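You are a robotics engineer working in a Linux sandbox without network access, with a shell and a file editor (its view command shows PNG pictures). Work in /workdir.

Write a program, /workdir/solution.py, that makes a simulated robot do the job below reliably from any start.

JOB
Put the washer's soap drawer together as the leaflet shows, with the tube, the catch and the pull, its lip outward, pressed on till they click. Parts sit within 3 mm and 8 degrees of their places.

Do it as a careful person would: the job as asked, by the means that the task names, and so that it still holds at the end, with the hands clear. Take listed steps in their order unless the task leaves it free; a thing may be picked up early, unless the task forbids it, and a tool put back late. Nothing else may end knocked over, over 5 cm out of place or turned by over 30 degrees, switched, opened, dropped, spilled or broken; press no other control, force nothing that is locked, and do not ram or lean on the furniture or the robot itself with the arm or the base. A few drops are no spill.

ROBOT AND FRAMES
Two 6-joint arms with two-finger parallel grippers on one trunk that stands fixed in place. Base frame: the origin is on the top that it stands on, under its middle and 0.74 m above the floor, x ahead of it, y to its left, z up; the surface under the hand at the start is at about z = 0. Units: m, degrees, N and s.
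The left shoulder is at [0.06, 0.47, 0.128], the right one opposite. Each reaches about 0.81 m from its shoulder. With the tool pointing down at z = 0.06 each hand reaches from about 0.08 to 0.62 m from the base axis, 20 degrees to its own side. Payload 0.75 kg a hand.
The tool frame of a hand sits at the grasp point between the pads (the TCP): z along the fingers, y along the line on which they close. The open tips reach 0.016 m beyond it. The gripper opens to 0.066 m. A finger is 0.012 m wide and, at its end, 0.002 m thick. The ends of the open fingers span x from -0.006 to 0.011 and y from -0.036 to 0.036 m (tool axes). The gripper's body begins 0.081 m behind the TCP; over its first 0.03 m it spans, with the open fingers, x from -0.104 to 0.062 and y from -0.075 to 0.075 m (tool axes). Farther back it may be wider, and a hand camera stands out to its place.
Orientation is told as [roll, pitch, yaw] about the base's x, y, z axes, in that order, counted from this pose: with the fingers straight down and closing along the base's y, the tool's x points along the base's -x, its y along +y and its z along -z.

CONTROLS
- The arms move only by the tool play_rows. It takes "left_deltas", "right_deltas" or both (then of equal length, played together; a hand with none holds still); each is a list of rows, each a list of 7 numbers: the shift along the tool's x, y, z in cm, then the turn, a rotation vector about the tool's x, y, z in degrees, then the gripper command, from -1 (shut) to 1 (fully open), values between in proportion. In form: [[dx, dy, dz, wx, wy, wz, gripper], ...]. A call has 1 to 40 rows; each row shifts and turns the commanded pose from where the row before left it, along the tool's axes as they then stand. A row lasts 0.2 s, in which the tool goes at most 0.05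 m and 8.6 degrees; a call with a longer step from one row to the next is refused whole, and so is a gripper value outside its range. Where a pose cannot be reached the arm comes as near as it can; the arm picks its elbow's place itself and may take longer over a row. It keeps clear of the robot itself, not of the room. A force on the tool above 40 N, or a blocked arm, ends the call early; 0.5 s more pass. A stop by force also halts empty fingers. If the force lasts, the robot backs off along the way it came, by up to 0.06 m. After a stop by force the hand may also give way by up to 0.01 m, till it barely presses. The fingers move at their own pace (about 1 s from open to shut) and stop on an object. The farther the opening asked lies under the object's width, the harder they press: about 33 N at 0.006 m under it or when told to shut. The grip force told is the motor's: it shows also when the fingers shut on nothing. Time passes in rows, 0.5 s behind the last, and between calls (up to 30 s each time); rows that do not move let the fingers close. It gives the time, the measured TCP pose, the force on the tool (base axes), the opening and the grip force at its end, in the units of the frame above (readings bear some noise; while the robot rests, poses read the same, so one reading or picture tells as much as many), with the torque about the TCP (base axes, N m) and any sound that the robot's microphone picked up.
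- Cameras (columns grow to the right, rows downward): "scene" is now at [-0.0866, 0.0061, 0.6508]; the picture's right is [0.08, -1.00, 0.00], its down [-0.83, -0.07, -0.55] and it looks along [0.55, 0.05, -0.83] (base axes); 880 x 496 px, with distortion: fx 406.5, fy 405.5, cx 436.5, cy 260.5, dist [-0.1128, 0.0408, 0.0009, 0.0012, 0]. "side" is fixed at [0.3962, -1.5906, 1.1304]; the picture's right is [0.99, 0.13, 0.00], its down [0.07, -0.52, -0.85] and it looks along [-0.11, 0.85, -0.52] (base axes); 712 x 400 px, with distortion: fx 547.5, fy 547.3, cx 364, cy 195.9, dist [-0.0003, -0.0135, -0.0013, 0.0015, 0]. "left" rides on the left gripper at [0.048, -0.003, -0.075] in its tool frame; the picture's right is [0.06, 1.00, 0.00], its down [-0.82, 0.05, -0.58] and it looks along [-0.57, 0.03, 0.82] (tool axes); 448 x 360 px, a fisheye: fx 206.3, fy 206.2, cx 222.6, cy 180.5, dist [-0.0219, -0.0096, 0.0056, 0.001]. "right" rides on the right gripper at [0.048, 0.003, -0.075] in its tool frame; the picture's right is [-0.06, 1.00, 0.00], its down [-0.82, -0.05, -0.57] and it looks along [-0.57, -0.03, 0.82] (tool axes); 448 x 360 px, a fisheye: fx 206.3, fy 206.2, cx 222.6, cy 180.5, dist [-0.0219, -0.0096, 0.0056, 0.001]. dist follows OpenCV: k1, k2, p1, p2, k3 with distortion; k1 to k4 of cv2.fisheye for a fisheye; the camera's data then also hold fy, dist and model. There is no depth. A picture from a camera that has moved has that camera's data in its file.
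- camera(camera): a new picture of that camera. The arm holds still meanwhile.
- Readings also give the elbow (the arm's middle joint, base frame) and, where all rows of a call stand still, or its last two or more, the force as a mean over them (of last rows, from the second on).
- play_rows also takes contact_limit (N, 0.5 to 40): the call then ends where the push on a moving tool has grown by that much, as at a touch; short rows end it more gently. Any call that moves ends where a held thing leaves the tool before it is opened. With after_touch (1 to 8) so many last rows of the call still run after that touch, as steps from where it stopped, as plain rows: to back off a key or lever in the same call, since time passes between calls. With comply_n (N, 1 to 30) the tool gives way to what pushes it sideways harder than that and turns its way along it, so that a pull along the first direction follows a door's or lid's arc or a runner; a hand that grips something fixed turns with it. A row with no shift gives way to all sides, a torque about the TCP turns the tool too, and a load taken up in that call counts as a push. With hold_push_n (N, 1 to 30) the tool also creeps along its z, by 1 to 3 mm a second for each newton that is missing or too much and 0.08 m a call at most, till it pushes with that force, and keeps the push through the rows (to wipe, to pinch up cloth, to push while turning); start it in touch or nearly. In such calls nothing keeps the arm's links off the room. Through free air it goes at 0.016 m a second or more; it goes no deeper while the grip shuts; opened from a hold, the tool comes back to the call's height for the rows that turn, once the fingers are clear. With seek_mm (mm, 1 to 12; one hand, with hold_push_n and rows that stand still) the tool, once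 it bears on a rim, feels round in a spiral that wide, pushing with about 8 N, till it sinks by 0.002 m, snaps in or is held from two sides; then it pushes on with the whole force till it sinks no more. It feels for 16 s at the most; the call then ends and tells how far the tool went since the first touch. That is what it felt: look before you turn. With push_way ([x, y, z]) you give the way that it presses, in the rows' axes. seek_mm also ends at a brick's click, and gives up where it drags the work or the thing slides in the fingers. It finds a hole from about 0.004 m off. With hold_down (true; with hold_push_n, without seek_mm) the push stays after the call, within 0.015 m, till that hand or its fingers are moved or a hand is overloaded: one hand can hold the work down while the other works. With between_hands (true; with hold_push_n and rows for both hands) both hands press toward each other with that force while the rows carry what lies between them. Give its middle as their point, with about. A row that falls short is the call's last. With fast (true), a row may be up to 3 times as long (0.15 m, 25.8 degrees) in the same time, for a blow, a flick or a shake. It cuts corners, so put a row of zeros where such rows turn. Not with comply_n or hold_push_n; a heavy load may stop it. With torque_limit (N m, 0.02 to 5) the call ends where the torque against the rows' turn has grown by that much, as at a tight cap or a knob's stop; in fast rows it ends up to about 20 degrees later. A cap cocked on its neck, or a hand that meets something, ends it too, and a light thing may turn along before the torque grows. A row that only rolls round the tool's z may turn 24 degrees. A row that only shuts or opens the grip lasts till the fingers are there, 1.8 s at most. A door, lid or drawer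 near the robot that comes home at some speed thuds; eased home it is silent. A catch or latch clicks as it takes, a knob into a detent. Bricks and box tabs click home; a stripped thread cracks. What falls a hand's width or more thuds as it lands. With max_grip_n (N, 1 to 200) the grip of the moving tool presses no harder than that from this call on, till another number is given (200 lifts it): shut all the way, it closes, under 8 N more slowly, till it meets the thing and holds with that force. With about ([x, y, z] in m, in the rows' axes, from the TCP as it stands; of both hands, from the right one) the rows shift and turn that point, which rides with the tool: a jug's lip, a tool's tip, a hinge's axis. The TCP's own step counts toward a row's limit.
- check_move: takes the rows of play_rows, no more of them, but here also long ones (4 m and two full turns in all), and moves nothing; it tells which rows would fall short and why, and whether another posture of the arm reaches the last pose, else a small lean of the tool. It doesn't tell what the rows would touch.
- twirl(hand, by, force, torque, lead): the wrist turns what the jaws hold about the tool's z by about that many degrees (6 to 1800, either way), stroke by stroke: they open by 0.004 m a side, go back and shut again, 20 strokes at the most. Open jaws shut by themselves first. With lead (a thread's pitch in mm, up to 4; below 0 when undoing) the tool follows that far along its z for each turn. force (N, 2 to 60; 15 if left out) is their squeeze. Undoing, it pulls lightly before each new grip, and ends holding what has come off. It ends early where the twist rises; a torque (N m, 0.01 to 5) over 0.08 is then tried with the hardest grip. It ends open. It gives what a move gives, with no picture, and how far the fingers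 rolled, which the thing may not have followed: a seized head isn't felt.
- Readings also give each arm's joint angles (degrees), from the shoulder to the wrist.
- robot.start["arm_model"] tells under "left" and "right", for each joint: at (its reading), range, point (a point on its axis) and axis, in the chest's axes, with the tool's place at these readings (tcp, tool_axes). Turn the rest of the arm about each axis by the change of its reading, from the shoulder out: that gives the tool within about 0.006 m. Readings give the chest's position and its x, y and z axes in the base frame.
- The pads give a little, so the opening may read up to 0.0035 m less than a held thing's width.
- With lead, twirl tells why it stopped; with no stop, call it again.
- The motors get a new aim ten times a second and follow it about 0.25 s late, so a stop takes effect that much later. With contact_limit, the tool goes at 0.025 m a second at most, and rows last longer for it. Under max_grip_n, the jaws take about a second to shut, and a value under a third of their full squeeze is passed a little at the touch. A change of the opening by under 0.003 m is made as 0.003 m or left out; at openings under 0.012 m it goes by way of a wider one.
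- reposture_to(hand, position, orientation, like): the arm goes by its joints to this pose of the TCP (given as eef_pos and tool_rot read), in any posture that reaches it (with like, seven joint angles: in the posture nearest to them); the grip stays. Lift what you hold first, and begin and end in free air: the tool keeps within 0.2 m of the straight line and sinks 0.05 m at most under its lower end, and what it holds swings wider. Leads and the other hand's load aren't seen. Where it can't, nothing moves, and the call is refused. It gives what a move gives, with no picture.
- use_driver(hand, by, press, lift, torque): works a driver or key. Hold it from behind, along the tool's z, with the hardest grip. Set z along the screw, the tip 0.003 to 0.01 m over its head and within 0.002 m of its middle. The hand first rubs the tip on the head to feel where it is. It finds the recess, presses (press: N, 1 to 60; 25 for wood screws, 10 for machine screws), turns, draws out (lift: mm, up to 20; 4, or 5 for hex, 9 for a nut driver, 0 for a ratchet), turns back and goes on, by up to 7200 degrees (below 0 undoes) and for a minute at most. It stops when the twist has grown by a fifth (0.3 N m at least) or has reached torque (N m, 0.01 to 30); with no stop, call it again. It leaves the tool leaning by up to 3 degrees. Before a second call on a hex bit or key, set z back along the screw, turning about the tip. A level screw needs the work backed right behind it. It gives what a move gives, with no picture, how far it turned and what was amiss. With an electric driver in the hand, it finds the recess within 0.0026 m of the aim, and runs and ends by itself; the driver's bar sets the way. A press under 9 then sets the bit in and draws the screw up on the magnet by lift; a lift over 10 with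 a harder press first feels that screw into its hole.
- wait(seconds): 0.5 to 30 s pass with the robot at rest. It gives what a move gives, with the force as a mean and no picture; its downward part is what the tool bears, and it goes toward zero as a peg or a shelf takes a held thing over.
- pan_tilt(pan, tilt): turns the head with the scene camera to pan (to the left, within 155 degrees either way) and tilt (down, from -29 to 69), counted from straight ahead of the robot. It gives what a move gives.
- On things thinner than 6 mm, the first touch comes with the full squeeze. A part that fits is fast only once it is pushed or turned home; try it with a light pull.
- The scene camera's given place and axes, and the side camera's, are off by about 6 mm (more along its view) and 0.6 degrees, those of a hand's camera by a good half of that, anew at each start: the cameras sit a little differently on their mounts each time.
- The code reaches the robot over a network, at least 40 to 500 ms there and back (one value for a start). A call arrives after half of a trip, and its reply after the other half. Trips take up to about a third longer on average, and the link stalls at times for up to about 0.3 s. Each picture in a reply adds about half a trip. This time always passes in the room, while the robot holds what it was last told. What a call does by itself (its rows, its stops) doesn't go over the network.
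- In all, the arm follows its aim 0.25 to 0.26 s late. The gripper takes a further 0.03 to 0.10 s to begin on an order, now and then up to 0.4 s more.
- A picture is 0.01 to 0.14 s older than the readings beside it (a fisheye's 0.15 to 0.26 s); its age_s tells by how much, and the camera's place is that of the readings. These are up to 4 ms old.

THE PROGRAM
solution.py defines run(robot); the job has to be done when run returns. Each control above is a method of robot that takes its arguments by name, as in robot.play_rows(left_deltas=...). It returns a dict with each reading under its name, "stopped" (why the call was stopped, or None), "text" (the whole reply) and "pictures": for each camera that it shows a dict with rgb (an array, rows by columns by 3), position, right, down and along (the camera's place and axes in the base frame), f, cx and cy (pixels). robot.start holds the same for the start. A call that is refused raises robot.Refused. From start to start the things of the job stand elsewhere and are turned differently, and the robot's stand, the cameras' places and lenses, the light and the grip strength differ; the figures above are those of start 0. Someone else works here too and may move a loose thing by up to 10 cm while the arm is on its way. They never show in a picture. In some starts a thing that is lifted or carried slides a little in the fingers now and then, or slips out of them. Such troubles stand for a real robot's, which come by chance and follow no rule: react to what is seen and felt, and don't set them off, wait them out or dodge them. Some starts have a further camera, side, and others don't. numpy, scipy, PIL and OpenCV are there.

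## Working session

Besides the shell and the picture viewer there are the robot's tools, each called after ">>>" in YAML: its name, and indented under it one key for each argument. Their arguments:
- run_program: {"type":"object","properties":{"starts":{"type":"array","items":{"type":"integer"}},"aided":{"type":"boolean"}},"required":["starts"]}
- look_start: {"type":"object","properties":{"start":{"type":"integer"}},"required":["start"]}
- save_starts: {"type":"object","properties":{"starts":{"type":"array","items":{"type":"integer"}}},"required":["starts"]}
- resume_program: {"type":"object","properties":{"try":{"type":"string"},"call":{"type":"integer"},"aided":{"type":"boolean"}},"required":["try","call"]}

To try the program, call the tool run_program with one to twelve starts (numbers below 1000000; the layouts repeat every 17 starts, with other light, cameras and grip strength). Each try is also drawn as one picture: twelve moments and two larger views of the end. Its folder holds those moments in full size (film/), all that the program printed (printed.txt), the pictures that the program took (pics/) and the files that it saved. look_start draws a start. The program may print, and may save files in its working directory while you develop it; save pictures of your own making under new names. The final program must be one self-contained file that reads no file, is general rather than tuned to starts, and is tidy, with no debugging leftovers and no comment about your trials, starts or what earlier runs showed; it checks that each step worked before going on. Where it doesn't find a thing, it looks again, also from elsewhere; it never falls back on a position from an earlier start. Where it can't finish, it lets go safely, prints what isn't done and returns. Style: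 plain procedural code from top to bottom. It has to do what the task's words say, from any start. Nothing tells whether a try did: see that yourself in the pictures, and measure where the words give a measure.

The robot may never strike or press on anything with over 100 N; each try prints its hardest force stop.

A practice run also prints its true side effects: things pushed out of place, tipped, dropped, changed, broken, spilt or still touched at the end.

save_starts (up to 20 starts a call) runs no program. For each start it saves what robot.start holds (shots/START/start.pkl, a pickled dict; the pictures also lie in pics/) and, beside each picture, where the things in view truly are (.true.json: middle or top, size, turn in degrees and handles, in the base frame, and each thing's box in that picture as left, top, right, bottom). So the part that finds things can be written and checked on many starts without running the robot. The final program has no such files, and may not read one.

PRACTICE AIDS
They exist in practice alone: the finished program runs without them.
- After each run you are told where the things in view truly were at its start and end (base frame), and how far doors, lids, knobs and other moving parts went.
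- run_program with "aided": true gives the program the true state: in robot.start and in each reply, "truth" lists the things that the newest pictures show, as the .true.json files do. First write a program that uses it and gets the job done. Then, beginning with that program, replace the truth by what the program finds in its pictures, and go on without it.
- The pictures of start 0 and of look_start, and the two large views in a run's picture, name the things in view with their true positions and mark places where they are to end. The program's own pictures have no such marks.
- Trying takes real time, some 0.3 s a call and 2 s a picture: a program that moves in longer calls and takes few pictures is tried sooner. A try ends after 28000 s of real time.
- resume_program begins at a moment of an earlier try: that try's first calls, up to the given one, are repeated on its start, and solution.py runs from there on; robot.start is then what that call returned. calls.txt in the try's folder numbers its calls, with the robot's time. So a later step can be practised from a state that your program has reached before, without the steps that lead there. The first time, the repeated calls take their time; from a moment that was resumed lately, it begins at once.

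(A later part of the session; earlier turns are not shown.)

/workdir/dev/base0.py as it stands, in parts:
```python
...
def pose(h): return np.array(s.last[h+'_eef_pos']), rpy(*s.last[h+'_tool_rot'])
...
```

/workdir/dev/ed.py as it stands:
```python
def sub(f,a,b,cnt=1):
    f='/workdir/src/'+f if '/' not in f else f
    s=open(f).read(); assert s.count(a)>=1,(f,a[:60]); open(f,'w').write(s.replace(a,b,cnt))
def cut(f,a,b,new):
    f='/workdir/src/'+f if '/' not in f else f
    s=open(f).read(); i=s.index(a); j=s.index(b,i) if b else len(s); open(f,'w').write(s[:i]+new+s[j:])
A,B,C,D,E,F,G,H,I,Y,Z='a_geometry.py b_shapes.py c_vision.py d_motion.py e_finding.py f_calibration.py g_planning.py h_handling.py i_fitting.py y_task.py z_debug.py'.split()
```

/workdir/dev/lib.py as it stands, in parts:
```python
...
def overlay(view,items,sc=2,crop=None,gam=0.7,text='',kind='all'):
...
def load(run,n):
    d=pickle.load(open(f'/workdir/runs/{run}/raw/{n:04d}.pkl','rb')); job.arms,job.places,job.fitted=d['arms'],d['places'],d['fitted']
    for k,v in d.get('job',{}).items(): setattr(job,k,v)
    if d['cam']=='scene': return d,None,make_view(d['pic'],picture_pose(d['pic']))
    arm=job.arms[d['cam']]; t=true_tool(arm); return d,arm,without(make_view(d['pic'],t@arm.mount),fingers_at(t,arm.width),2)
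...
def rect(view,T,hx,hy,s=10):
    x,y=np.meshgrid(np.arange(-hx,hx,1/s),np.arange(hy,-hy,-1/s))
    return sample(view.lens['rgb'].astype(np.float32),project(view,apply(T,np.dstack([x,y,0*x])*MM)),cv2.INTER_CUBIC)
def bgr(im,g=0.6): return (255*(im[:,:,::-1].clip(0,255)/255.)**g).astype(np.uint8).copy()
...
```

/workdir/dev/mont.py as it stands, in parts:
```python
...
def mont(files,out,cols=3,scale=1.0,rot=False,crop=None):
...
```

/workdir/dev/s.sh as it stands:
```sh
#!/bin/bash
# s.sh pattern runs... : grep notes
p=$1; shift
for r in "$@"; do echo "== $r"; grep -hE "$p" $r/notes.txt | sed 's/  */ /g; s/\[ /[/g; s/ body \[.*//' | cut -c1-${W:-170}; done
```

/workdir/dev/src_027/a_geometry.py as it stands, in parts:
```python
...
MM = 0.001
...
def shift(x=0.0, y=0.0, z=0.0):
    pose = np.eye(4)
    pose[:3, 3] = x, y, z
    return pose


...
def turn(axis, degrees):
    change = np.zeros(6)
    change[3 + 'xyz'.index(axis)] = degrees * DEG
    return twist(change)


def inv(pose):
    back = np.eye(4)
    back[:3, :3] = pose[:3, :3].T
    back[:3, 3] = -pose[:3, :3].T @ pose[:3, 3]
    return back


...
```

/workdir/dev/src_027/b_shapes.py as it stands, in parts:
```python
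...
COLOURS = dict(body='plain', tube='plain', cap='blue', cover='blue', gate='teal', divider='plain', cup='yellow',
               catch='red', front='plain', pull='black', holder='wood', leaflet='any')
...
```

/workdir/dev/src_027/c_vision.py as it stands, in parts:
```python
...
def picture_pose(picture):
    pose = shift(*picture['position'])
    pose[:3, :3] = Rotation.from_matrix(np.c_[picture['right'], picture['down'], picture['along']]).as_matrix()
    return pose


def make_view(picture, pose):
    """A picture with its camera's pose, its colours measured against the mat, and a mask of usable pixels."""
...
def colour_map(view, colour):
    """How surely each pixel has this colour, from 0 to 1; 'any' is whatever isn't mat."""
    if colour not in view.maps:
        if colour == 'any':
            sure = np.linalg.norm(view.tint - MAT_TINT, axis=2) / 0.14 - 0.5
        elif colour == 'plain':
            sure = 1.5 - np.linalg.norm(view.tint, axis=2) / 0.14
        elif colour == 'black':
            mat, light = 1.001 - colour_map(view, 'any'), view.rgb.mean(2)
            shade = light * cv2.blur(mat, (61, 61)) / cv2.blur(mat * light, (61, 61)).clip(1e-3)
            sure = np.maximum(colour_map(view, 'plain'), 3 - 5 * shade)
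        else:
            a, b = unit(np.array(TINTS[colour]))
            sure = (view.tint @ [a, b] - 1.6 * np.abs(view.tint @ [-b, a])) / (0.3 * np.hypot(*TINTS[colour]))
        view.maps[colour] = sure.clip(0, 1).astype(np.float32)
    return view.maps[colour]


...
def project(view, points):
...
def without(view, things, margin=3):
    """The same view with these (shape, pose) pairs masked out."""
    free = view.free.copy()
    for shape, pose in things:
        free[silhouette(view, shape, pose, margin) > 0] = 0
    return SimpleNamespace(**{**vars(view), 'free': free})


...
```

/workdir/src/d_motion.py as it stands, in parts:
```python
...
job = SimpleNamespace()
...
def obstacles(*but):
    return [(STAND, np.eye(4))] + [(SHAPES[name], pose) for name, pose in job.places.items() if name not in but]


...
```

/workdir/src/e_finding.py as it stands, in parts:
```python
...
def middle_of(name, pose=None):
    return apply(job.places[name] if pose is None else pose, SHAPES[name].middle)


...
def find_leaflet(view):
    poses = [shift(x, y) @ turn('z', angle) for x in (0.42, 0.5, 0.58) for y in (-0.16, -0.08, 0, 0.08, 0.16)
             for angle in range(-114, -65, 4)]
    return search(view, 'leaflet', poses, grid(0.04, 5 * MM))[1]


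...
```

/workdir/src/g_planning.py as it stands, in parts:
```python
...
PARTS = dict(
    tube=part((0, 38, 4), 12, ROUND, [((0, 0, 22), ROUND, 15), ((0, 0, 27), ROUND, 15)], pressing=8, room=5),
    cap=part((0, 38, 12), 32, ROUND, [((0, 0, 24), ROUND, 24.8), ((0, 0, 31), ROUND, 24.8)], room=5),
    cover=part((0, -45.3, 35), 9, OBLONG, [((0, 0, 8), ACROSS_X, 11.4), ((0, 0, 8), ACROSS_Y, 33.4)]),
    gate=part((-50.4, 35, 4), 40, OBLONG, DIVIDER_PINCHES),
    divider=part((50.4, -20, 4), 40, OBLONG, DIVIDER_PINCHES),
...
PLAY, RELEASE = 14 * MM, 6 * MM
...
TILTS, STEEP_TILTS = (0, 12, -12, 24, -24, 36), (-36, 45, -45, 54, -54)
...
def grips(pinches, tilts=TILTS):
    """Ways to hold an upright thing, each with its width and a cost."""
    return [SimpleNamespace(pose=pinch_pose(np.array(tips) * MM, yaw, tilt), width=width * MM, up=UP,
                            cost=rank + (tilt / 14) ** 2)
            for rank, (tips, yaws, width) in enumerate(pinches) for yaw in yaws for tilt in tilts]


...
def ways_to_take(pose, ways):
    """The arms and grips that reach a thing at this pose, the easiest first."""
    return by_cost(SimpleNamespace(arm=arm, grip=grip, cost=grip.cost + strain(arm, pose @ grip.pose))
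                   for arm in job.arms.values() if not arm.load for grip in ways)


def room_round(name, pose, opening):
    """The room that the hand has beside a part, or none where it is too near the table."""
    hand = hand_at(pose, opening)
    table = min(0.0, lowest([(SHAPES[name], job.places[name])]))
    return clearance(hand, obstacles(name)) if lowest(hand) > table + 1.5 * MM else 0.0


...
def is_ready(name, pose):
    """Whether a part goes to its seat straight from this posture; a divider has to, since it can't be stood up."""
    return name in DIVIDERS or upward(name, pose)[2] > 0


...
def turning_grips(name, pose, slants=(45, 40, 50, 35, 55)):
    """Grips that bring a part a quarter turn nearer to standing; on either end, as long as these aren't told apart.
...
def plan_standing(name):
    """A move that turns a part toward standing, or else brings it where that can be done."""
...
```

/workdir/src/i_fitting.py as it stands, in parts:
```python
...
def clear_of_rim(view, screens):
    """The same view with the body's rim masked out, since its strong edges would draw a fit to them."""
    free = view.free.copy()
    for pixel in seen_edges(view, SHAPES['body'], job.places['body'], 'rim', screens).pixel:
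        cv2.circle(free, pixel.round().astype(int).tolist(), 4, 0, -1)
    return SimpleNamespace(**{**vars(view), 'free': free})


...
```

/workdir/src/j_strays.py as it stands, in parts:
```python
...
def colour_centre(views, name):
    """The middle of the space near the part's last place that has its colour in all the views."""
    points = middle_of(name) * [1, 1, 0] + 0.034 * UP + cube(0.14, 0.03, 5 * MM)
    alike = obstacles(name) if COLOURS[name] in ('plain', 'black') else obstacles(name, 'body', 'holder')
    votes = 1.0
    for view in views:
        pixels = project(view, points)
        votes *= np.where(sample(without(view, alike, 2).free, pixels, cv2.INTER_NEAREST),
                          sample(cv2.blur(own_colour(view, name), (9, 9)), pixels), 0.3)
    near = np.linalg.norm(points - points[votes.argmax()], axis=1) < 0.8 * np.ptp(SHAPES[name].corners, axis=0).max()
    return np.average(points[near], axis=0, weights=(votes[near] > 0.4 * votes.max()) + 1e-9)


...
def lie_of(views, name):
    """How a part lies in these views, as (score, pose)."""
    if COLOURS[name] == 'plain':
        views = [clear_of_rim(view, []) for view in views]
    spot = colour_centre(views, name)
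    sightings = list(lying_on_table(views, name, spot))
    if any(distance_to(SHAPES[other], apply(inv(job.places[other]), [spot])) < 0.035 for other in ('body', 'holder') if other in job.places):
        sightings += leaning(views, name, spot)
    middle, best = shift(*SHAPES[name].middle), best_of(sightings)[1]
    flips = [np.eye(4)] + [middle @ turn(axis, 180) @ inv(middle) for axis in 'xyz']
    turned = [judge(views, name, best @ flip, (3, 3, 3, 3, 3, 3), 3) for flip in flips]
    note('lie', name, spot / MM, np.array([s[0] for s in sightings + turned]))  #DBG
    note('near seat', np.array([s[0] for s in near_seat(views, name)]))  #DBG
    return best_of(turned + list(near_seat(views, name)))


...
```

```bash
cd /workdir && W=150 dev/s.sh "SETBACK|SLIP|MOVE|PLAN|lie |gripped|AFTER|SLIDE|RESYNC" runs/030_start8 | sed -n '/SLIP pull True/,$p' | head -24; grep -c RESYNC runs/030*/notes.txt | tr '\n' ' '; cat > dev/t.py <<'E'
exec(open('/workdir/dev/lib.py').read())
ims=[]
for run,name in (('030_start7','front'),('030_start8','pull'),('030_start5','catch'),('030_start4','pull'),('030_start10','gate')):
    fs=sorted(glob.glob(f'runs/{run}/ck/*.pkl')); n=int(fs[-1][-8:-4])
    raws=[int(f[-8:-4]) for f in sorted(glob.glob(f'runs/{run}/raw/*.pkl')) if int(f[-8:-4])<=n]
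    v=load(run,raws[-3])[2]
    vars(job).update(pickle.load(open(fs[-1],'rb'))); pose=job.places[name]
    u=project(v,middle_of(name,pose)).clip([100,80],[348,280]); ims.append(overlay(v,[(name,pose)],1.5,(u[0]-100,u[1]-80,u[0]+100,u[1]+80),text=run[9:]))
    print(run,name,middle_of(name)/MM,pose[2,:3],name in job.fitted)
    gs=grips(PARTS[name].pinches,TILTS+STEEP_TILTS) if is_ready(name,pose) else turning_grips(name,pose)
    print([(w.arm.name[0],round(w.cost,1),round(room_round(name,pose@w.grip.pose,w.grip.width+PLAY)/MM,1)) for w in ways_to_take(pose,gs)[:10]])
mont(ims,'/workdir/pics/m.png',5,1)
E
python dev/t.py | sed 's/np.float64//g'
```

```text
[320 706s] SLIP pull True [-0.89 -86.41 75.33]
[324 711s] SETBACK the pull has slipped out
[329 720s] AFTER TRUE [2.55 -38.45] z[0.044, 0.058] tilt 180 yaw 13.0
[335 750s] lie pull [344.39 25.72 16.94] [0.27 0.21 0.17 0.3 0.07 0.26 0.19 0.27 0.17 0.18 0.13 0.19 0.13 0.23 0.21 -0.13 0.29 0.28 0.16 0.14 0.13]
[341 791s] PLAN pull left 2.25 0.00 0 [-60.11 51.12 47.51 4.05 83.76 -157.03]
[351 809s] gripped pull 3.80 19.30 [-2.41 -1.38 -2.18 -0.14 -0.22 -0.16]
[351 809s] SETBACK the fingers missed the pull
[356 817s] AFTER TRUE [2.59 -39.66] z[0.044, 0.058] tilt 180 yaw 12.0
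[362 848s] lie pull [341.29 28.39 19.1 ] [0.31 0.27 0.14 0.28 0.28 0.19 0.27 0.19 0.21 0.18 0.24 0.27 0.26 0.21 0.24 -0.07 0.2 0.27 0.26 0.18 0.28]
[368 891s] PLAN pull left 2.22 0.00 0 [-60.82 52.56 44.83 4.53 85.25 21.73]
[379 916s] gripped pull 0.00 19.30 [-0.81 -0.31 -1.8 -0.2 0.06 0.18]
[379 916s] SETBACK the fingers missed the pull
[384 926s] AFTER TRUE [3.54 -38.62] z[0.044, 0.058] tilt 180 yaw 13.0
[390 957s] lie pull [341.56 29.41 18.59] [0.28 0.24 0.19 0.28 0.26 0.25 0.16 0.28 0.16 0.15 0.18 0.27 0.15 0.26 0.18 -0.03 -0.01 0.28 0.21 0.1 0.24]
[396 1001s] PLAN pull left 5.28 0.00 0 [-60.29 50.92 47.93 4.01 83.55 -157.47]
[406 1019s] gripped pull 0.00 19.30 [-0.55 -0.28 -0.78 0.1 0.01 -0.02]
[406 1019s] SETBACK the fingers missed the pull
[411 1027s] AFTER TRUE [3.54 -38.62] z[0.044, 0.058] tilt 180 yaw 13.0
[417 1059s] lie pull [341.67 29.77 18.53] [0.28 0.21 0.17 0.27 0.26 0.23 0.25 0.14 0.14 0.14 0.1 0.32 0.2 0.23 0.16 -0.2 0.13 0.27 0.17 0.14 0.16]
[421 1088s] PLAN pull left 5.39 0.00 0 [-60.81 52.73 44.51 4.54 85.4 21.98]
[432 1112s] gripped pull 0.00 19.30 [0.96 2.57 -0.64 -0.3 0.07 0.02]
[432 1112s] SETBACK the fingers missed the pull
[437 1122s] AFTER TRUE [3.54 -38.62] z[0.044, 0.058] tilt 180 yaw 13.0
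[443 1150s] lie pull [340.99 28.67 18.3 ] [0.28 0.27 0.15 0.26 0.24 0.16 0.25 0.22 0.28 0.16 0.17 0.27 0.25 0.17 0.25 -0.16 0.39 0.39 0.39 0.44 0.35]
runs/030_start10/notes.txt:2 runs/030_start12/notes.txt:2 runs/030_start3/notes.txt:0 runs/030_start4/notes.txt:3 runs/030_start5/notes.txt:2 runs/030_start7/notes.txt:0 runs/030_start8/notes.txt:0 runs/030_start9/notes.txt:2 030_start7 front [312.39 280.45   8.01] [-0.   1.   0.1] False
[('l', (0.0), (-7.1)), ('l', (0.5), (-4.9)), ('l', (0.5), (-7.1)), ('l', (0.5), (-7.1)), ('l', (0.7), (-2.9)), ('l', (0.7), (-6.4)), ('l', (0.9), (-4.9)), ('l', (1.0), (-6.7)), ('l', (1.0), (-7.3)), ('l', (1.0), (-7.3))]
030_start8 pull [309.61  46.39  61.95] [-0.03  0.02  1.  ] True
[('l', (2.9), (4.8)), ('l', (2.9), (4.8)), ('r', (2.9), (4.8)), ('r', (2.9), (4.8)), ('l', (6.0), (4.9)), ('r', (6.6), (4.9)), ('r', (6.6), (4.9)), ('l', (6.6), (4.9)), ('l', (6.6), (4.9)), ('l', (6.7), (4.9))]
030_start5 catch [  88.05 -359.74   12.23] [-1.   -0.02 -0.01] False
[]
030_start4 pull [ 60.29 -68.5    7.79] [ 0.03 -0.21  0.98] False
[('r', (11.9), (-0.4)), ('r', (14.5), 0.0), ('r', (14.6), 0.0), ('r', (18.2), 0.0), ('r', (18.3), 0.0)]
030_start10 gate [196.42  -1.12  20.53] [0.03 0.76 0.65] True
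[('r', (2.5), (-9.2)), ('r', (2.9), (-14.1)), ('r', (4.1), (-3.2)), ('r', (5.1), (-2.8)), ('r', (6.2), (-3.2)), ('r', (6.6), (-15.3)), ('r', (7.6), (-3.1)), ('l', (7.9), (-3.1)), ('r', (7.9), (-10.1)), ('l', (8.0), (-3.1))]
```

View /workdir/pics/m.png

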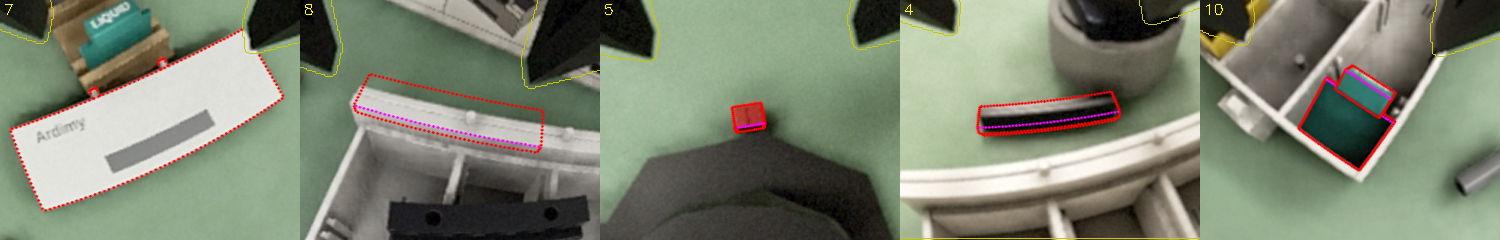

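```bash
cd /workdir && cat > dev/e.py <<'E'
import sys; sys.path.insert(0,'dev')
from ed import *
J='j_strays.py'
sub(C,"""        elif colour == 'black':
            mat, light = 1.001 - colour_map(view, 'any'), view.rgb.mean(2)
            shade = light * cv2.blur(mat, (61, 61)) / cv2.blur(mat * light, (61, 61)).clip(1e-3)
            sure = np.maximum(colour_map(view, 'plain'), 3 - 5 * shade)
""","""        elif colour == 'dark':
            mat, light = 1.001 - colour_map(view, 'any'), view.rgb.mean(2)
            sure = 3 - 5 * light * cv2.blur(mat, (61, 61)) / cv2.blur(mat * light, (61, 61)).clip(1e-3)
        elif colour == 'black':
            sure = np.maximum(colour_map(view, 'plain'), colour_map(view, 'dark'))
""")
sub(J,"""    alike = obstacles(name) if COLOURS[name] in ('plain', 'black') else obstacles(name, 'body', 'holder')
""","""    alike = obstacles(name) if COLOURS[name] == 'plain' else obstacles(name, 'body', 'holder', 'front')
""")
sub(J,"""        views = [clear_of_rim(view, []) for view in views]
""","""        views = [clear_of_rim(view, []) for view in views]
    if COLOURS[name] == 'black':
        # Its gloss may show pale, but before another thing only what is dark counts.
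        for view in views:
            view.maps['black'] = np.where(without(view, obstacles(name)).free, colour_map(view, 'black'),
                                          (2 * colour_map(view, 'dark') - 1).clip(0))
""")
E
python dev/e.py; cat > dev/t.py <<'E'
exec(open('/workdir/dev/lib.py').read())
ims=[]
for run,name,ns in (('030_start8','pull',(331,333,335)),('030_start8','pull',(358,360,362))):
    views=[load(run,n)[2] for n in ns]
    sc,pose=lie_of(views,name); print(name,sc,(inv(job.places['body'])@pose)[:3,2:].T)
    for v in views:
        u=project(v,middle_of(name,pose)).clip([80,60],[368,300]); ims.append(overlay(v,[(name,pose)],1.5,(u[0]-80,u[1]-60,u[0]+80,u[1]+60)))
    job.places[name]=pose; t=time.time(); p=plan_standing(name); print(p and (p.cost,p.grip.cost),time.time()-t)
mont(ims,'/workdir/pics/m1.png',6,1)
E
python dev/t.py; python dev/ev2.py 'pull' | cut -c1-170
```

```text
lie pull [272.72  -8.2   29.99] [ 0.13  0.26  0.26 -0.14 -0.14 -0.07  0.25  0.04 -0.32  0.01 -0.19  0.33  0.31 -0.    0.27  0.33  0.16  0.35  0.23  0.2   0.33]
near seat [0.33 0.36 0.37]
pull 0.3653968080567269 [[ 0.01  0.04  1.  ]
 [ 0.03 -0.08  0.06]]
(np.float64(1.1495195036787211), 0.0) 0.13263368606567383
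lie pull [259.31  13.36  24.51] [ 0.22  0.3   0.21  0.31  0.34 -0.32  0.12  0.17 -0.02  0.34  0.18  0.11  0.34 -0.14  0.1   0.28  0.31  0.35  0.42  0.31  0.35]
near seat [0.31 0.35 0.4 ]
pull 0.4243613386505679 [[ 0.03 -0.25  0.97]
 [-0.   -0.03  0.01]]
None 0.15858817100524902
11 pull 0.93 tilt 89 z 7 table 0.84 lean 0.00 flips [0.79 0.83 0.85 0.93] seat [-0.35 -0.35 -0.25] spot [-3. -1.  7.] 2s
14 pull 0.38 tilt 1 z 62 table 0.29 lean 0.23 flips [0.3  0.25 0.15 0.25] seat [0.35 0.37 0.38] spot [-54. -31. -50.] 21s
15 pull 1.01 tilt 178 z 7 table 0.77 lean 0.00 flips [0.61 0.59 1.01 0.84] seat [-0.25 -0.25 -0.19] spot [-3.  4.  5.] 2s
16 pull 0.42 tilt 0 z 62 table 0.31 lean 0.26 flips [0.26 0.14 0.27 0.31] seat [0.39 0.39 0.42] spot [ -1. -44. -39.] 15s
21 pull 0.92 tilt 180 z 6 table 0.84 lean 0.00 flips [0.8  0.92 0.48 0.69] seat [-0.16 -0.14 -0.17] spot [ 0. -3.  5.] 1s
7 pull 0.92 tilt 89 z 6 table 0.84 lean 0.00 flips [0.79 0.79 0.92 0.91] seat [-0.24 -0.21 -0.18] spot [ 0. -0.  6.] 2s
9 pull 0.93 tilt 4 z 5 table 0.98 lean 0.00 flips [0.93 0.66 0.6  0.86] seat [-0.21 -0.21 -0.2 ] spot [-4. -0. 13.] 2s
```

View /workdir/pics/m1.png

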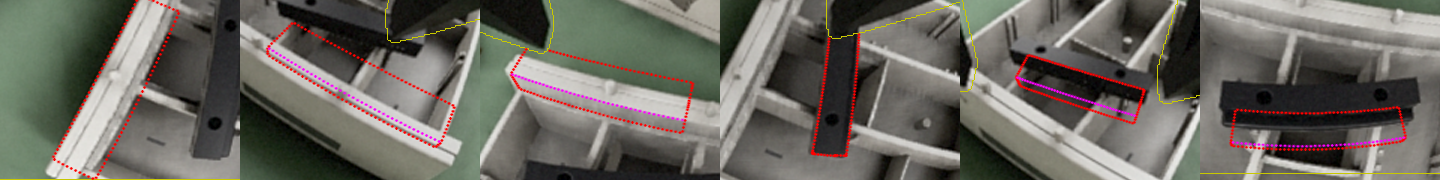

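```bash
cd /workdir && cat > dev/e.py <<'E'
import sys; sys.path.insert(0,'dev')
from ed import *
J='j_strays.py'
cut(C,"        elif colour == 'dark':","        else:\n            a, b = unit","""        elif colour == 'black':
            mat, light = 1.001 - colour_map(view, 'any'), view.rgb.mean(2)
            shade = light * cv2.blur(mat, (61, 61)) / cv2.blur(mat * light, (61, 61)).clip(1e-3)
            sure = np.maximum(colour_map(view, 'plain'), 3 - 5 * shade)
""")
sub(J,"""    alike = obstacles(name) if COLOURS[name] == 'plain' else obstacles(name, 'body', 'holder', 'front')
""","""    alike = obstacles(name) if COLOURS[name] in ('plain', 'black') else obstacles(name, 'body', 'holder')
""")
cut(J,"    if COLOURS[name] == 'black':","    spot = colour_centre","")
E
python dev/e.py; python dev/ev2.py '1[46] pull' | cut -c1-170; rm dev/mode.py; ./build.sh; cat dev/plan.py | head -40; cat dev/endcheck.py
```

```text
14 pull 0.68 tilt 4 z 6 table 0.71 lean 0.00 flips [0.64 0.41 0.45 0.68] seat [0.43 0.46 0.52] spot [-3.  3. 14.] 2s
16 pull 0.87 tilt 180 z 4 table 0.73 lean 0.00 flips [0.69 0.87 0.55 0.43] seat [0.47 0.47 0.51] spot [ 21. -26.  32.] 2s
2120 solution.py
exec(open('/workdir/dev/lib.py').read())
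def note(*a): pass
def setup(k):
    st=pickle.load(open(f'/workdir/shots/{k}/start.pkl','rb')); wake_up(SimpleNamespace(start=st))
    T={}
    for f in glob.glob(f'/workdir/shots/{k}/pics/*.true.json'):
        for t in json.load(open(f))['things']: T[t['name']]=t
    for n in TN:
        if TN[n] in T: job.places[n]=true_pose(n,T[TN[n]])
    if 'holder' not in job.places:
        g,d=job.places['gate'],job.places['divider']; job.places['holder']=shift(*((g+d)[:2,3]/2))@turn('z',heading(g))
    for a in job.arms.values(): a.calibrated=True
log=[]
def see_rest(name): job.seen.add(name)
def go_and_look(arm,pose):
    if pose is None: raise Setback('no look')
    log.append(f'look{apply(pose,arm.mount[:3,3])[2]*1000:.0f}')
def sight(*a): pass
def tell_way_round(name):
    if upward(name,job.places[name])[2]<0: job.places[name]=other_way_round(name,job.places[name])
    if name in TWO_ENDED:
        look_down_on(name); job.places[name]=other_way_round(name,job.places[name])
    else: log.append('sides'+str([round(l.cost*1000) for s in (1,-1) for l in look_at_side(name,s,*((0.13,12) if name=='pull' else (0.14,35)))]))
    job.known.add(name)
def slide_body(p):
    d,a=gap(job.places['body'],p.end); log.append(f'SLIDE{p.arm.name[0]}({d*100:.0f},{a:.0f})'); move_body(p.end)
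def move_part(name,p):
    if p is None: raise Setback('no way')
    log.append(f"{upward(name,job.places[name])[2]:.0f}>{upward(name,p.end)[2]:.0f}{p.arm.name[0]}{p.cost:.1f}"); job.places[name]=p.end
def pick(arm,name,grip): arm.n=name; arm.g=grip
def put_in(arm,angle):
    name=arm.n; end=seat_of(name)@turn('z',angle)@arm.g.pose
    log.append(f"{name}:{arm.name[0]}g{arm.g.cost:.0f}s{strain(arm,job.places[name]@arm.g.pose):.0f}/{strain(arm,end):.0f}|"); job.places[name]=seat_of(name)@turn('z',angle); job.fitted.append(name); job.done.add(name); return True
if __name__=='__main__':
  for k in (map(int,sys.argv[1:]) if sys.argv[1:] else range(17)):
    setup(k); log.clear(); t=time.time(); b0=job.places['body']
    try:
        for _ in range(50):
            todo=[n for n in PARTS if n not in job.done]
            if not todo: break
# rows: start | body x y yaw | then x y z yaw (mm) for cap cover gate divider cup front catch pull
import sys, numpy as np
SE=dict(cap=(0,38,33.8,1),cover=(0,-45.3,46.5,180),gate=(-50.4,35,31.8,180),divider=(50.4,-20,31.8,180),cup=(50.4,52.3,30.9,90),front=(0,-87.4,31.5,360),catch=(0,88.5,43.9,180),pull=(0,-90,62.8,360))
for l in sys.stdin:
    v=[float(x) for x in l.split()]
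    if not v: continue
    b,a=np.array(v[1:3]),np.radians(v[3]); R=np.array([[np.cos(a),np.sin(a)],[-np.sin(a),np.cos(a)]]); o=[]
    for k,(n,s) in enumerate(SE.items()):
        p=v[4+4*k:8+4*k]; q=R@(np.array(p[:2])-b)+[0,4.65]
        o.append((np.linalg.norm([*(q-s[:2]),p[2]-s[2]]),abs((p[3]-v[3]+s[3]/2)%s[3]-s[3]/2),n))
    print(int(v[0]),'worst off %.1f mm (%s), worst turn %.0f deg'%(max(o)[0],max(o)[2],max(x[1] for x in o)))
```

>>> run_program:
  starts: [85,86,87,88,89,90,91,92,93,94,95,96]

```text
start 85: the program ran to its end; ended at 1113 s after 631 calls; force stops 0; side effects: none; picture: runs/031_start85/film.png
truly, at the start (base frame, m): soap drawer body middle [0.274, 0.077, 0.022], turned 94.0 degrees; siphon cap middle [0.365, -0.229, 0.022], turned 48.0 degrees; softener cover middle [0.112, 0.013, 0.012], turned 8.0 degrees; liquid gate middle [0.349, 0.26, 0.033], turned -122.0 degrees; soak divider middle [0.395, 0.231, 0.033], turned -122.0 degrees; bleach cup middle [0.081, -0.255, 0.027], turned 88.0 degrees; drawer front middle [0.205, 0.278, 0.032], turned -76.0 degrees; siphon tube middle [0.426, -0.038, 0.008], turned 58.0 degrees; release catch middle [0.292, -0.064, 0.008], turned -63.0 degrees; drawer pull middle [0.378, 0.441, 0.007], turned -127.0 degrees; divider holder middle [0.372, 0.246, 0.011], turned -122.0 degrees; soap drawer leaflet middle [0.589, 0.029, 0.133], turned -94.0 degrees
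truly, at the end (base frame, m): soap drawer body middle [0.202, 0.037, 0.022], turned 125.0 degrees; siphon cap middle [0.175, 0.018, 0.034], turned 73.0 degrees; softener cover middle [0.243, 0.065, 0.047], turned 125.0 degrees; liquid gate middle [0.205, -0.021, 0.032], turned 125.0 degrees; soak divider middle [0.195, 0.092, 0.032], turned 125.0 degrees; bleach cup middle [0.135, 0.051, 0.031], turned 124.0 degrees; drawer front middle [0.278, 0.09, 0.032], turned 125.0 degrees; siphon tube middle [0.175, 0.018, 0.024], turned -25.0 degrees; release catch middle [0.134, -0.011, 0.044], turned -55.0 degrees; drawer pull middle [0.281, 0.091, 0.063], turned 125.0 degrees; divider holder middle [0.37, 0.247, 0.011], turned -121.0 degrees
The drawer is together.
real 1460 cpu 71 calls 631

start 86: the program ran to its end; ended at 935 s after 541 calls; force stops 0; side effects: none; picture: runs/031_start86/film.png
truly, at the start (base frame, m): soap drawer body middle [0.19, -0.012, 0.022], turned -162.0 degrees; siphon cap middle [0.344, -0.016, 0.022], turned -70.0 degrees; softener cover middle [0.327, -0.279, 0.012], turned -85.0 degrees; liquid gate middle [0.341, 0.205, 0.033], turned -118.0 degrees; soak divider middle [0.388, 0.18, 0.033], turned -118.0 degrees; bleach cup middle [0.454, -0.027, 0.027], turned 0.0 degrees; drawer front middle [0.256, 0.292, 0.032], turned -107.0 degrees; siphon tube middle [0.335, 0.077, 0.008], turned 62.0 degrees; release catch middle [0.397, -0.196, 0.008], turned -37.0 degrees; drawer pull middle [0.135, 0.242, 0.007], turned -112.0 degrees; divider holder middle [0.365, 0.193, 0.011], turned -118.0 degrees; soap drawer leaflet middle [0.607, -0.01, 0.133], turned -88.0 degrees
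truly, at the end (base frame, m): soap drawer body middle [0.19, -0.013, 0.022], turned -161.0 degrees; siphon cap middle [0.201, -0.045, 0.034], turned -50.0 degrees; softener cover middle [0.174, 0.034, 0.047], turned 19.0 degrees; liquid gate middle [0.246, -0.026, 0.032], turned -161.0 degrees; soak divider middle [0.135, -0.006, 0.032], turned -161.0 degrees; bleach cup middle [0.158, -0.074, 0.031], turned 109.0 degrees; drawer front middle [0.16, 0.074, 0.032], turned -161.0 degrees; siphon tube middle [0.201, -0.045, 0.024], turned 170.0 degrees; release catch middle [0.217, -0.092, 0.044], turned -162.0 degrees; drawer pull middle [0.159, 0.077, 0.063], turned -161.0 degrees; divider holder middle [0.362, 0.194, 0.011], turned -118.0 degrees
The drawer is together.
real 1239 cpu 78 calls 541

start 87: the program ran to its end; ended at 1002 s after 545 calls; force stops 0; side effects: none; picture: runs/031_start87/film.png
truly, at the start (base frame, m): soap drawer body middle [0.341, 0.064, 0.022], turned -68.0 degrees; siphon cap middle [0.325, -0.342, 0.022], turned 159.0 degrees; softener cover middle [0.128, -0.019, 0.012], turned -40.0 degrees; liquid gate middle [0.292, 0.238, 0.033], turned -85.0 degrees; soak divider middle [0.345, 0.243, 0.033], turned -85.0 degrees; bleach cup middle [0.296, -0.09, 0.027], turned 24.0 degrees; drawer front middle [0.107, 0.201, 0.032], turned -83.0 degrees; siphon tube middle [0.215, -0.105, 0.008], turned -130.0 degrees; release catch middle [0.047, -0.193, 0.008], turned 79.0 degrees; drawer pull middle [0.441, 0.239, 0.007], turned 114.0 degrees; soap drawer leaflet middle [0.614, 0.034, 0.133], turned -84.0 degrees; divider holder middle [0.319, 0.241, 0.011], turned -85.0 degrees
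truly, at the end (base frame, m): soap drawer body middle [0.255, -0.032, 0.022], turned -80.0 degrees; siphon cap middle [0.288, -0.026, 0.034], turned -160.0 degrees; softener cover middle [0.207, -0.04, 0.047], turned -80.0 degrees; liquid gate middle [0.277, 0.022, 0.032], turned -80.0 degrees; soak divider middle [0.239, -0.085, 0.032], turned -80.0 degrees; bleach cup middle [0.31, -0.074, 0.031], turned 10.0 degrees; drawer front middle [0.165, -0.047, 0.032], turned -80.0 degrees; release catch middle [0.337, -0.018, 0.044], turned 99.0 degrees; drawer pull middle [0.162, -0.048, 0.063], turned -80.0 degrees; divider holder middle [0.318, 0.241, 0.011], turned -85.0 degrees
The drawer is together.
real 1364 cpu 71 calls 545

start 88: the program ran to its end; ended at 1000 s after 561 calls; force stops 0; side effects: none; picture: runs/031_start88/film.png
truly, at the start (base frame, m): soap drawer body middle [0.32, -0.039, 0.022], turned 91.0 degrees; siphon cap middle [0.33, -0.376, 0.022], turned -31.0 degrees; softener cover middle [0.382, -0.281, 0.012], turned -133.0 degrees; liquid gate middle [0.346, 0.13, 0.033], turned -99.0 degrees; soak divider middle [0.399, 0.121, 0.033], turned -99.0 degrees; bleach cup middle [0.219, -0.253, 0.027], turned 120.0 degrees; drawer front middle [0.232, 0.197, 0.032], turned -73.0 degrees; siphon tube middle [0.19, -0.171, 0.008], turned 144.0 degrees; release catch middle [0.47, -0.354, 0.008], turned 9.0 degrees; drawer pull middle [0.122, 0.069, 0.007], turned -92.0 degrees; divider holder middle [0.372, 0.126, 0.011], turned -99.0 degrees; soap drawer leaflet middle [0.587, -0.063, 0.133], turned -88.0 degrees
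truly, at the end (base frame, m): soap drawer body middle [0.261, 0.008, 0.022], turned 76.0 degrees; siphon cap middle [0.229, 0.017, 0.034], turned -21.0 degrees; softener cover middle [0.309, -0.004, 0.047], turned -104.0 degrees; liquid gate middle [0.22, -0.034, 0.032], turned -104.0 degrees; soak divider middle [0.298, 0.05, 0.032], turned -104.0 degrees; bleach cup middle [0.227, 0.068, 0.031], turned 166.0 degrees; drawer front middle [0.351, -0.015, 0.032], turned 76.0 degrees; siphon tube middle [0.229, 0.016, 0.024], turned 137.0 degrees; release catch middle [0.18, 0.028, 0.044], turned 76.0 degrees; drawer pull middle [0.354, -0.016, 0.063], turned 76.0 degrees; divider holder middle [0.372, 0.126, 0.011], turned -99.0 degrees
The drawer is together.
real 1343 cpu 65 calls 561

start 89: the program ran to its end; ended at 1052 s after 533 calls; force stops 0; side effects: none; picture: runs/031_start89/film.png
truly, at the start (base frame, m): soap drawer body middle [0.188, -0.068, 0.022], turned -61.0 degrees; siphon cap middle [0.342, 0.0, 0.022], turned -118.0 degrees; softener cover middle [0.121, -0.274, 0.012], turned 82.0 degrees; liquid gate middle [0.251, 0.137, 0.033], turned -85.0 degrees; soak divider middle [0.304, 0.142, 0.033], turned -85.0 degrees; bleach cup middle [0.417, -0.073, 0.027], turned -37.0 degrees; drawer front middle [0.183, 0.251, 0.032], turned -85.0 degrees; siphon tube middle [0.251, -0.223, 0.008], turned 40.0 degrees; release catch middle [0.374, -0.225, 0.008], turned 25.0 degrees; drawer pull middle [-0.021, 0.167, 0.007], turned 62.0 degrees; divider holder middle [0.278, 0.14, 0.011], turned -85.0 degrees; soap drawer leaflet middle [0.578, -0.053, 0.133], turned -91.0 degrees
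truly, at the end (base frame, m): soap drawer body middle [0.258, 0.003, 0.022], turned -105.0 degrees; siphon cap middle [0.291, -0.005, 0.034], turned 75.0 degrees; softener cover middle [0.211, 0.016, 0.047], turned 75.0 degrees; liquid gate middle [0.301, 0.044, 0.032], turned -105.0 degrees; soak divider middle [0.222, -0.039, 0.032], turned -105.0 degrees; bleach cup middle [0.292, -0.057, 0.031], turned -15.0 degrees; drawer front middle [0.17, 0.027, 0.032], turned -105.0 degrees; release catch middle [0.339, -0.019, 0.044], turned 75.0 degrees; drawer pull middle [0.167, 0.028, 0.063], turned -105.0 degrees; divider holder middle [0.271, 0.141, 0.011], turned -85.0 degrees
The drawer is together.
real 1376 cpu 73 calls 533

start 90: the program ran to its end; ended at 1062 s after 638 calls; force stops 0; side effects: none; picture: runs/031_start90/film.png
truly, at the start (base frame, m): soap drawer body middle [0.154, -0.039, 0.022], turned 93.0 degrees; siphon cap middle [0.053, -0.205, 0.022], turned 111.0 degrees; softener cover middle [0.271, -0.247, 0.012], turned -110.0 degrees; liquid gate middle [0.283, 0.039, 0.033], turned -90.0 degrees; soak divider middle [0.336, 0.039, 0.033], turned -90.0 degrees; bleach cup middle [0.392, -0.321, 0.027], turned -67.0 degrees; drawer front middle [0.059, 0.146, 0.032], turned -85.0 degrees; siphon tube middle [0.182, -0.226, 0.008], turned 109.0 degrees; release catch middle [0.04, -0.289, 0.008], turned -68.0 degrees; drawer pull middle [0.241, 0.275, 0.007], turned -117.0 degrees; divider holder middle [0.31, 0.039, 0.011], turned -90.0 degrees; soap drawer leaflet middle [0.5, 0.067, 0.133], turned -91.0 degrees
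truly, at the end (base frame, m): soap drawer body middle [0.172, -0.102, 0.022], turned 138.0 degrees; siphon cap middle [0.15, -0.127, 0.034], turned 156.0 degrees; softener cover middle [0.204, -0.065, 0.047], turned -42.0 degrees; liquid gate middle [0.189, -0.158, 0.032], turned -42.0 degrees; soak divider middle [0.151, -0.051, 0.032], turned -42.0 degrees; bleach cup middle [0.103, -0.105, 0.031], turned 48.0 degrees; drawer front middle [0.232, -0.033, 0.032], turned 138.0 degrees; siphon tube middle [0.149, -0.127, 0.024], turned 108.0 degrees; release catch middle [0.116, -0.164, 0.044], turned -41.0 degrees; drawer pull middle [0.234, -0.031, 0.063], turned 138.0 degrees
The drawer is together.
real 1408 cpu 73 calls 638

start 91: the program ran to its end; ended at 1211 s after 637 calls; force stops 0; side effects: none; picture: runs/031_start91/film.png
truly, at the start (base frame, m): soap drawer body middle [0.28, 0.027, 0.022], turned -8.0 degrees; siphon cap middle [0.379, -0.219, 0.022], turned -172.0 degrees; softener cover middle [0.163, -0.236, 0.012], turned 179.0 degrees; liquid gate middle [0.341, 0.239, 0.033], turned -96.0 degrees; soak divider middle [0.394, 0.233, 0.033], turned -96.0 degrees; bleach cup middle [0.413, -0.305, 0.027], turned 14.0 degrees; drawer front middle [0.115, 0.171, 0.032], turned -115.0 degrees; siphon tube middle [0.278, -0.104, 0.008], turned 165.0 degrees; release catch middle [0.433, -0.122, 0.008], turned -89.0 degrees; drawer pull middle [0.236, 0.369, 0.007], turned 141.0 degrees; divider holder middle [0.367, 0.236, 0.011], turned -96.0 degrees; soap drawer leaflet middle [0.571, 0.154, 0.133], turned -102.0 degrees
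truly, at the end (base frame, m): soap drawer body middle [0.233, 0.061, 0.022], turned 53.0 degrees; siphon cap middle [0.207, 0.082, 0.034], turned -128.0 degrees; softener cover middle [0.272, 0.032, 0.047], turned -127.0 degrees; liquid gate middle [0.179, 0.04, 0.032], turned -127.0 degrees; soak divider middle [0.283, 0.086, 0.032], turned -127.0 degrees; bleach cup middle [0.225, 0.13, 0.031], turned 53.0 degrees; drawer front middle [0.306, 0.005, 0.032], turned 53.0 degrees; siphon tube middle [0.206, 0.081, 0.024], turned 83.0 degrees; release catch middle [0.166, 0.111, 0.044], turned -128.0 degrees; drawer pull middle [0.308, 0.003, 0.063], turned 53.0 degrees; divider holder middle [0.366, 0.237, 0.011], turned -95.0 degrees
Setback with the cap: the cap is not where it was
The drawer is together.
real 1552 cpu 92 calls 637

start 92: the program ran to its end; ended at 1271 s after 680 calls; force stops 0; side effects: none; picture: runs/031_start92/film.png
truly, at the start (base frame, m): soap drawer body middle [0.3, 0.062, 0.022], turned 63.0 degrees; siphon cap middle [0.156, -0.104, 0.022], turned -48.0 degrees; softener cover middle [0.407, -0.13, 0.012], turned -82.0 degrees; liquid gate middle [0.352, 0.271, 0.033], turned -88.0 degrees; soak divider middle [0.406, 0.273, 0.033], turned -88.0 degrees; bleach cup middle [0.24, -0.205, 0.027], turned -87.0 degrees; drawer front middle [0.248, 0.291, 0.032], turned -107.0 degrees; siphon tube middle [0.336, -0.143, 0.008], turned 136.0 degrees; release catch middle [0.401, -0.329, 0.008], turned 112.0 degrees; drawer pull middle [0.228, 0.406, 0.007], turned -178.0 degrees; divider holder middle [0.379, 0.272, 0.011], turned -88.0 degrees; soap drawer leaflet middle [0.6, -0.069, 0.133], turned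 -96.0 degrees
truly, at the end (base frame, m): soap drawer body middle [0.217, -0.009, 0.022], turned 95.0 degrees; siphon cap middle [0.184, -0.012, 0.034], turned -41.0 degrees; softener cover middle [0.266, -0.004, 0.047], turned -85.0 degrees; liquid gate middle [0.191, -0.061, 0.032], turned -85.0 degrees; soak divider middle [0.236, 0.043, 0.032], turned -85.0 degrees; bleach cup middle [0.165, 0.037, 0.031], turned -85.0 degrees; drawer front middle [0.309, 0.0, 0.032], turned 95.0 degrees; siphon tube middle [0.183, -0.012, 0.024], turned -175.0 degrees; release catch middle [0.134, -0.016, 0.044], turned -85.0 degrees; drawer pull middle [0.312, 0.0, 0.063], turned 95.0 degrees; divider holder middle [0.377, 0.273, 0.011], turned -88.0 degrees
Setback with the catch: stopped in row 14 (right hand): the held thing left the tool; the commanded pose is now the measured one
The drawer is together.
real 1556 cpu 71 calls 680

start 93: the program ran to its end; ended at 996 s after 616 calls; force stops 0; side effects: none; picture: runs/031_start93/film.png
truly, at the start (base frame, m): soap drawer body middle [0.259, -0.006, 0.022], turned 67.0 degrees; siphon cap middle [0.139, -0.176, 0.022], turned 83.0 degrees; softener cover middle [0.176, -0.283, 0.012], turned -160.0 degrees; liquid gate middle [0.25, 0.177, 0.033], turned -70.0 degrees; soak divider middle [0.301, 0.196, 0.033], turned -70.0 degrees; bleach cup middle [0.074, -0.143, 0.027], turned -37.0 degrees; drawer front middle [0.175, 0.257, 0.032], turned -100.0 degrees; siphon tube middle [0.255, -0.222, 0.008], turned 140.0 degrees; release catch middle [0.373, -0.168, 0.008], turned 72.0 degrees; drawer pull middle [0.033, 0.128, 0.007], turned 41.0 degrees; soap drawer leaflet middle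 [0.531, 0.087, 0.133], turned -98.0 degrees; divider holder middle [0.275, 0.186, 0.011], turned -70.0 degrees
truly, at the end (base frame, m): soap drawer body middle [0.233, 0.01, 0.022], turned 98.0 degrees; siphon cap middle [0.201, 0.005, 0.034], turned 122.0 degrees; softener cover middle [0.282, 0.017, 0.047], turned -82.0 degrees; liquid gate middle [0.21, -0.044, 0.032], turned -81.0 degrees; soak divider middle [0.251, 0.063, 0.032], turned -82.0 degrees; bleach cup middle [0.179, 0.052, 0.031], turned 8.0 degrees; drawer front middle [0.325, 0.022, 0.032], turned 98.0 degrees; siphon tube middle [0.2, 0.005, 0.024], turned 44.0 degrees; release catch middle [0.151, -0.002, 0.044], turned -82.0 degrees; drawer pull middle [0.327, 0.023, 0.063], turned 98.0 degrees; divider holder middle [0.275, 0.187, 0.011], turned -70.0 degrees
The drawer is together.
real 1393 cpu 63 calls 616

start 94: the program ran to its end; ended at 1059 s after 574 calls; force stops 0; side effects: none; picture: runs/031_start94/film.png
truly, at the start (base frame, m): soap drawer body middle [0.367, -0.059, 0.022], turned 101.0 degrees; siphon cap middle [0.177, -0.043, 0.022], turned 67.0 degrees; softener cover middle [0.04, -0.274, 0.012], turned 35.0 degrees; liquid gate middle [0.354, 0.131, 0.033], turned -93.0 degrees; soak divider middle [0.408, 0.128, 0.033], turned -93.0 degrees; bleach cup middle [0.371, -0.233, 0.027], turned -46.0 degrees; drawer front middle [0.14, 0.097, 0.032], turned -53.0 degrees; siphon tube middle [0.258, -0.282, 0.008], turned -97.0 degrees; release catch middle [0.152, -0.257, 0.008], turned -139.0 degrees; drawer pull middle [0.358, 0.361, 0.007], turned 42.0 degrees; divider holder middle [0.381, 0.129, 0.011], turned -93.0 degrees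; soap drawer leaflet middle [0.625, -0.052, 0.133], turned -94.0 degrees
truly, at the end (base frame, m): soap drawer body middle [0.265, -0.047, 0.022], turned 131.0 degrees; siphon cap middle [0.24, -0.069, 0.034], turned 78.0 degrees; softener cover middle [0.302, -0.014, 0.047], turned 131.0 degrees; liquid gate middle [0.275, -0.105, 0.032], turned -48.0 degrees; soak divider middle [0.252, 0.007, 0.032], turned -49.0 degrees; bleach cup middle [0.197, -0.041, 0.031], turned 41.0 degrees; drawer front middle [0.335, 0.013, 0.032], turned 131.0 degrees; release catch middle [0.202, -0.101, 0.044], turned -49.0 degrees; drawer pull middle [0.337, 0.015, 0.063], turned 131.0 degrees; divider holder middle [0.381, 0.129, 0.011], turned -92.0 degrees
The drawer is together.
real 1469 cpu 85 calls 574

start 95: the program ran to its end; ended at 1322 s after 696 calls; force stops 0; side effects: none; picture: runs/031_start95/film.png
truly, at the start (base frame, m): soap drawer body middle [0.287, -0.032, 0.022], turned -16.0 degrees; siphon cap middle [0.36, -0.191, 0.022], turned -42.0 degrees; softener cover middle [0.23, -0.31, 0.012], turned -69.0 degrees; liquid gate middle [0.3, 0.234, 0.033], turned -103.0 degrees; soak divider middle [0.352, 0.221, 0.033], turned -103.0 degrees; bleach cup middle [0.12, -0.104, 0.027], turned 1.0 degrees; drawer front middle [0.093, 0.222, 0.032], turned -78.0 degrees; siphon tube middle [0.114, 0.004, 0.008], turned -137.0 degrees; release catch middle [0.122, -0.206, 0.008], turned -20.0 degrees; drawer pull middle [0.244, 0.395, 0.007], turned 172.0 degrees; divider holder middle [0.326, 0.227, 0.011], turned -103.0 degrees; soap drawer leaflet middle [0.552, -0.026, 0.133], turned -78.0 degrees
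truly, at the end (base frame, m): soap drawer body middle [0.253, -0.031, 0.022], turned -89.0 degrees; siphon cap middle [0.286, -0.032, 0.034], turned -99.0 degrees; softener cover middle [0.204, -0.032, 0.047], turned -89.0 degrees; liquid gate middle [0.283, 0.019, 0.032], turned 91.0 degrees; soak divider middle [0.229, -0.082, 0.032], turned 90.0 degrees; bleach cup middle [0.301, -0.081, 0.031], turned 1.0 degrees; drawer front middle [0.161, -0.033, 0.032], turned -89.0 degrees; siphon tube middle [0.286, -0.031, 0.024], turned -74.0 degrees; release catch middle [0.336, -0.03, 0.044], turned -89.0 degrees; drawer pull middle [0.158, -0.033, 0.063], turned -89.0 degrees; divider holder middle [0.318, 0.228, 0.011], turned -101.0 degrees
Setback with the catch: the catch is not where it was
The drawer is together.
real 1634 cpu 79 calls 696

start 96: the program ran to its end; ended at 979 s after 546 calls; force stops 0; side effects: none; picture: runs/031_start96/film.png
truly, at the start (base frame, m): soap drawer body middle [0.228, 0.014, 0.022], turned -40.0 degrees; siphon cap middle [0.379, -0.172, 0.022], turned 14.0 degrees; softener cover middle [0.253, -0.248, 0.012], turned 99.0 degrees; liquid gate middle [0.271, 0.226, 0.033], turned -89.0 degrees; soak divider middle [0.324, 0.228, 0.033], turned -89.0 degrees; bleach cup middle [0.42, -0.026, 0.027], turned -51.0 degrees; drawer front middle [0.167, 0.234, 0.032], turned -110.0 degrees; siphon tube middle [0.164, -0.161, 0.008], turned -83.0 degrees; release catch middle [0.448, -0.097, 0.008], turned -52.0 degrees; drawer pull middle [0.265, 0.364, 0.007], turned -150.0 degrees; divider holder middle [0.297, 0.227, 0.011], turned -89.0 degrees; soap drawer leaflet middle [0.608, -0.103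, 0.133], turned -84.0 degrees
truly, at the end (base frame, m): soap drawer body middle [0.234, -0.018, 0.022], turned -84.0 degrees; siphon cap middle [0.268, -0.015, 0.034], turned -14.0 degrees; softener cover middle [0.185, -0.023, 0.047], turned 96.0 degrees; liquid gate middle [0.26, 0.035, 0.032], turned -85.0 degrees; soak divider middle [0.215, -0.071, 0.032], turned -84.0 degrees; bleach cup middle [0.286, -0.064, 0.031], turned -85.0 degrees; drawer front middle [0.142, -0.027, 0.032], turned -84.0 degrees; siphon tube middle [0.267, -0.015, 0.024], turned 125.0 degrees; release catch middle [0.317, -0.01, 0.044], turned -84.0 degrees; drawer pull middle [0.139, -0.027, 0.063], turned -84.0 degrees; divider holder middle [0.294, 0.227, 0.011], turned -89.0 degrees
The drawer is together.
real 1317 cpu 80 calls 546
```

```bash
cd /workdir && cat > dev/t.py <<'E'
exec(open('/workdir/dev/lib.py').read())
ims=[]
for k in range(17):
    st=pickle.load(open(f'shots/{k}/start.pkl','rb')); p=st['pictures']['scene']; v=make_view(p,picture_pose(p))
    T=find_leaflet(v)
    F=T@shift(0,3*MM,0)@turn('x',np.degrees(np.arctan2(264,134)))@shift(0,0.148)
    ims.append(cv2.resize(bgr(rect(v,F,215,152,2),0.9),None,fx=0.42,fy=0.42,interpolation=cv2.INTER_AREA))
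mont(ims,'/workdir/pics/m.png',5,1)
E
python dev/t.py; ls pics | head -40; python -c "
import json,glob
d=json.load(open(glob.glob('/workdir/shots/3/pics/*scene*.true.json')[0])); print(d.keys()); print(d['things'][3])"
```

```text
a.png
m.png
m0.png
m1.png
m2.png
dict_keys(['time_s', 'things'])
{'name': 'liquid gate', 'centre': [0.346, 0.13, 0.033], 'size': [0.047, 0.012, 0.056], 'yaw': -99.0, 'tilt': 2, 'foot_top_z': [0.005, 0.061], 'box': [409, 154, 433, 176]}
```

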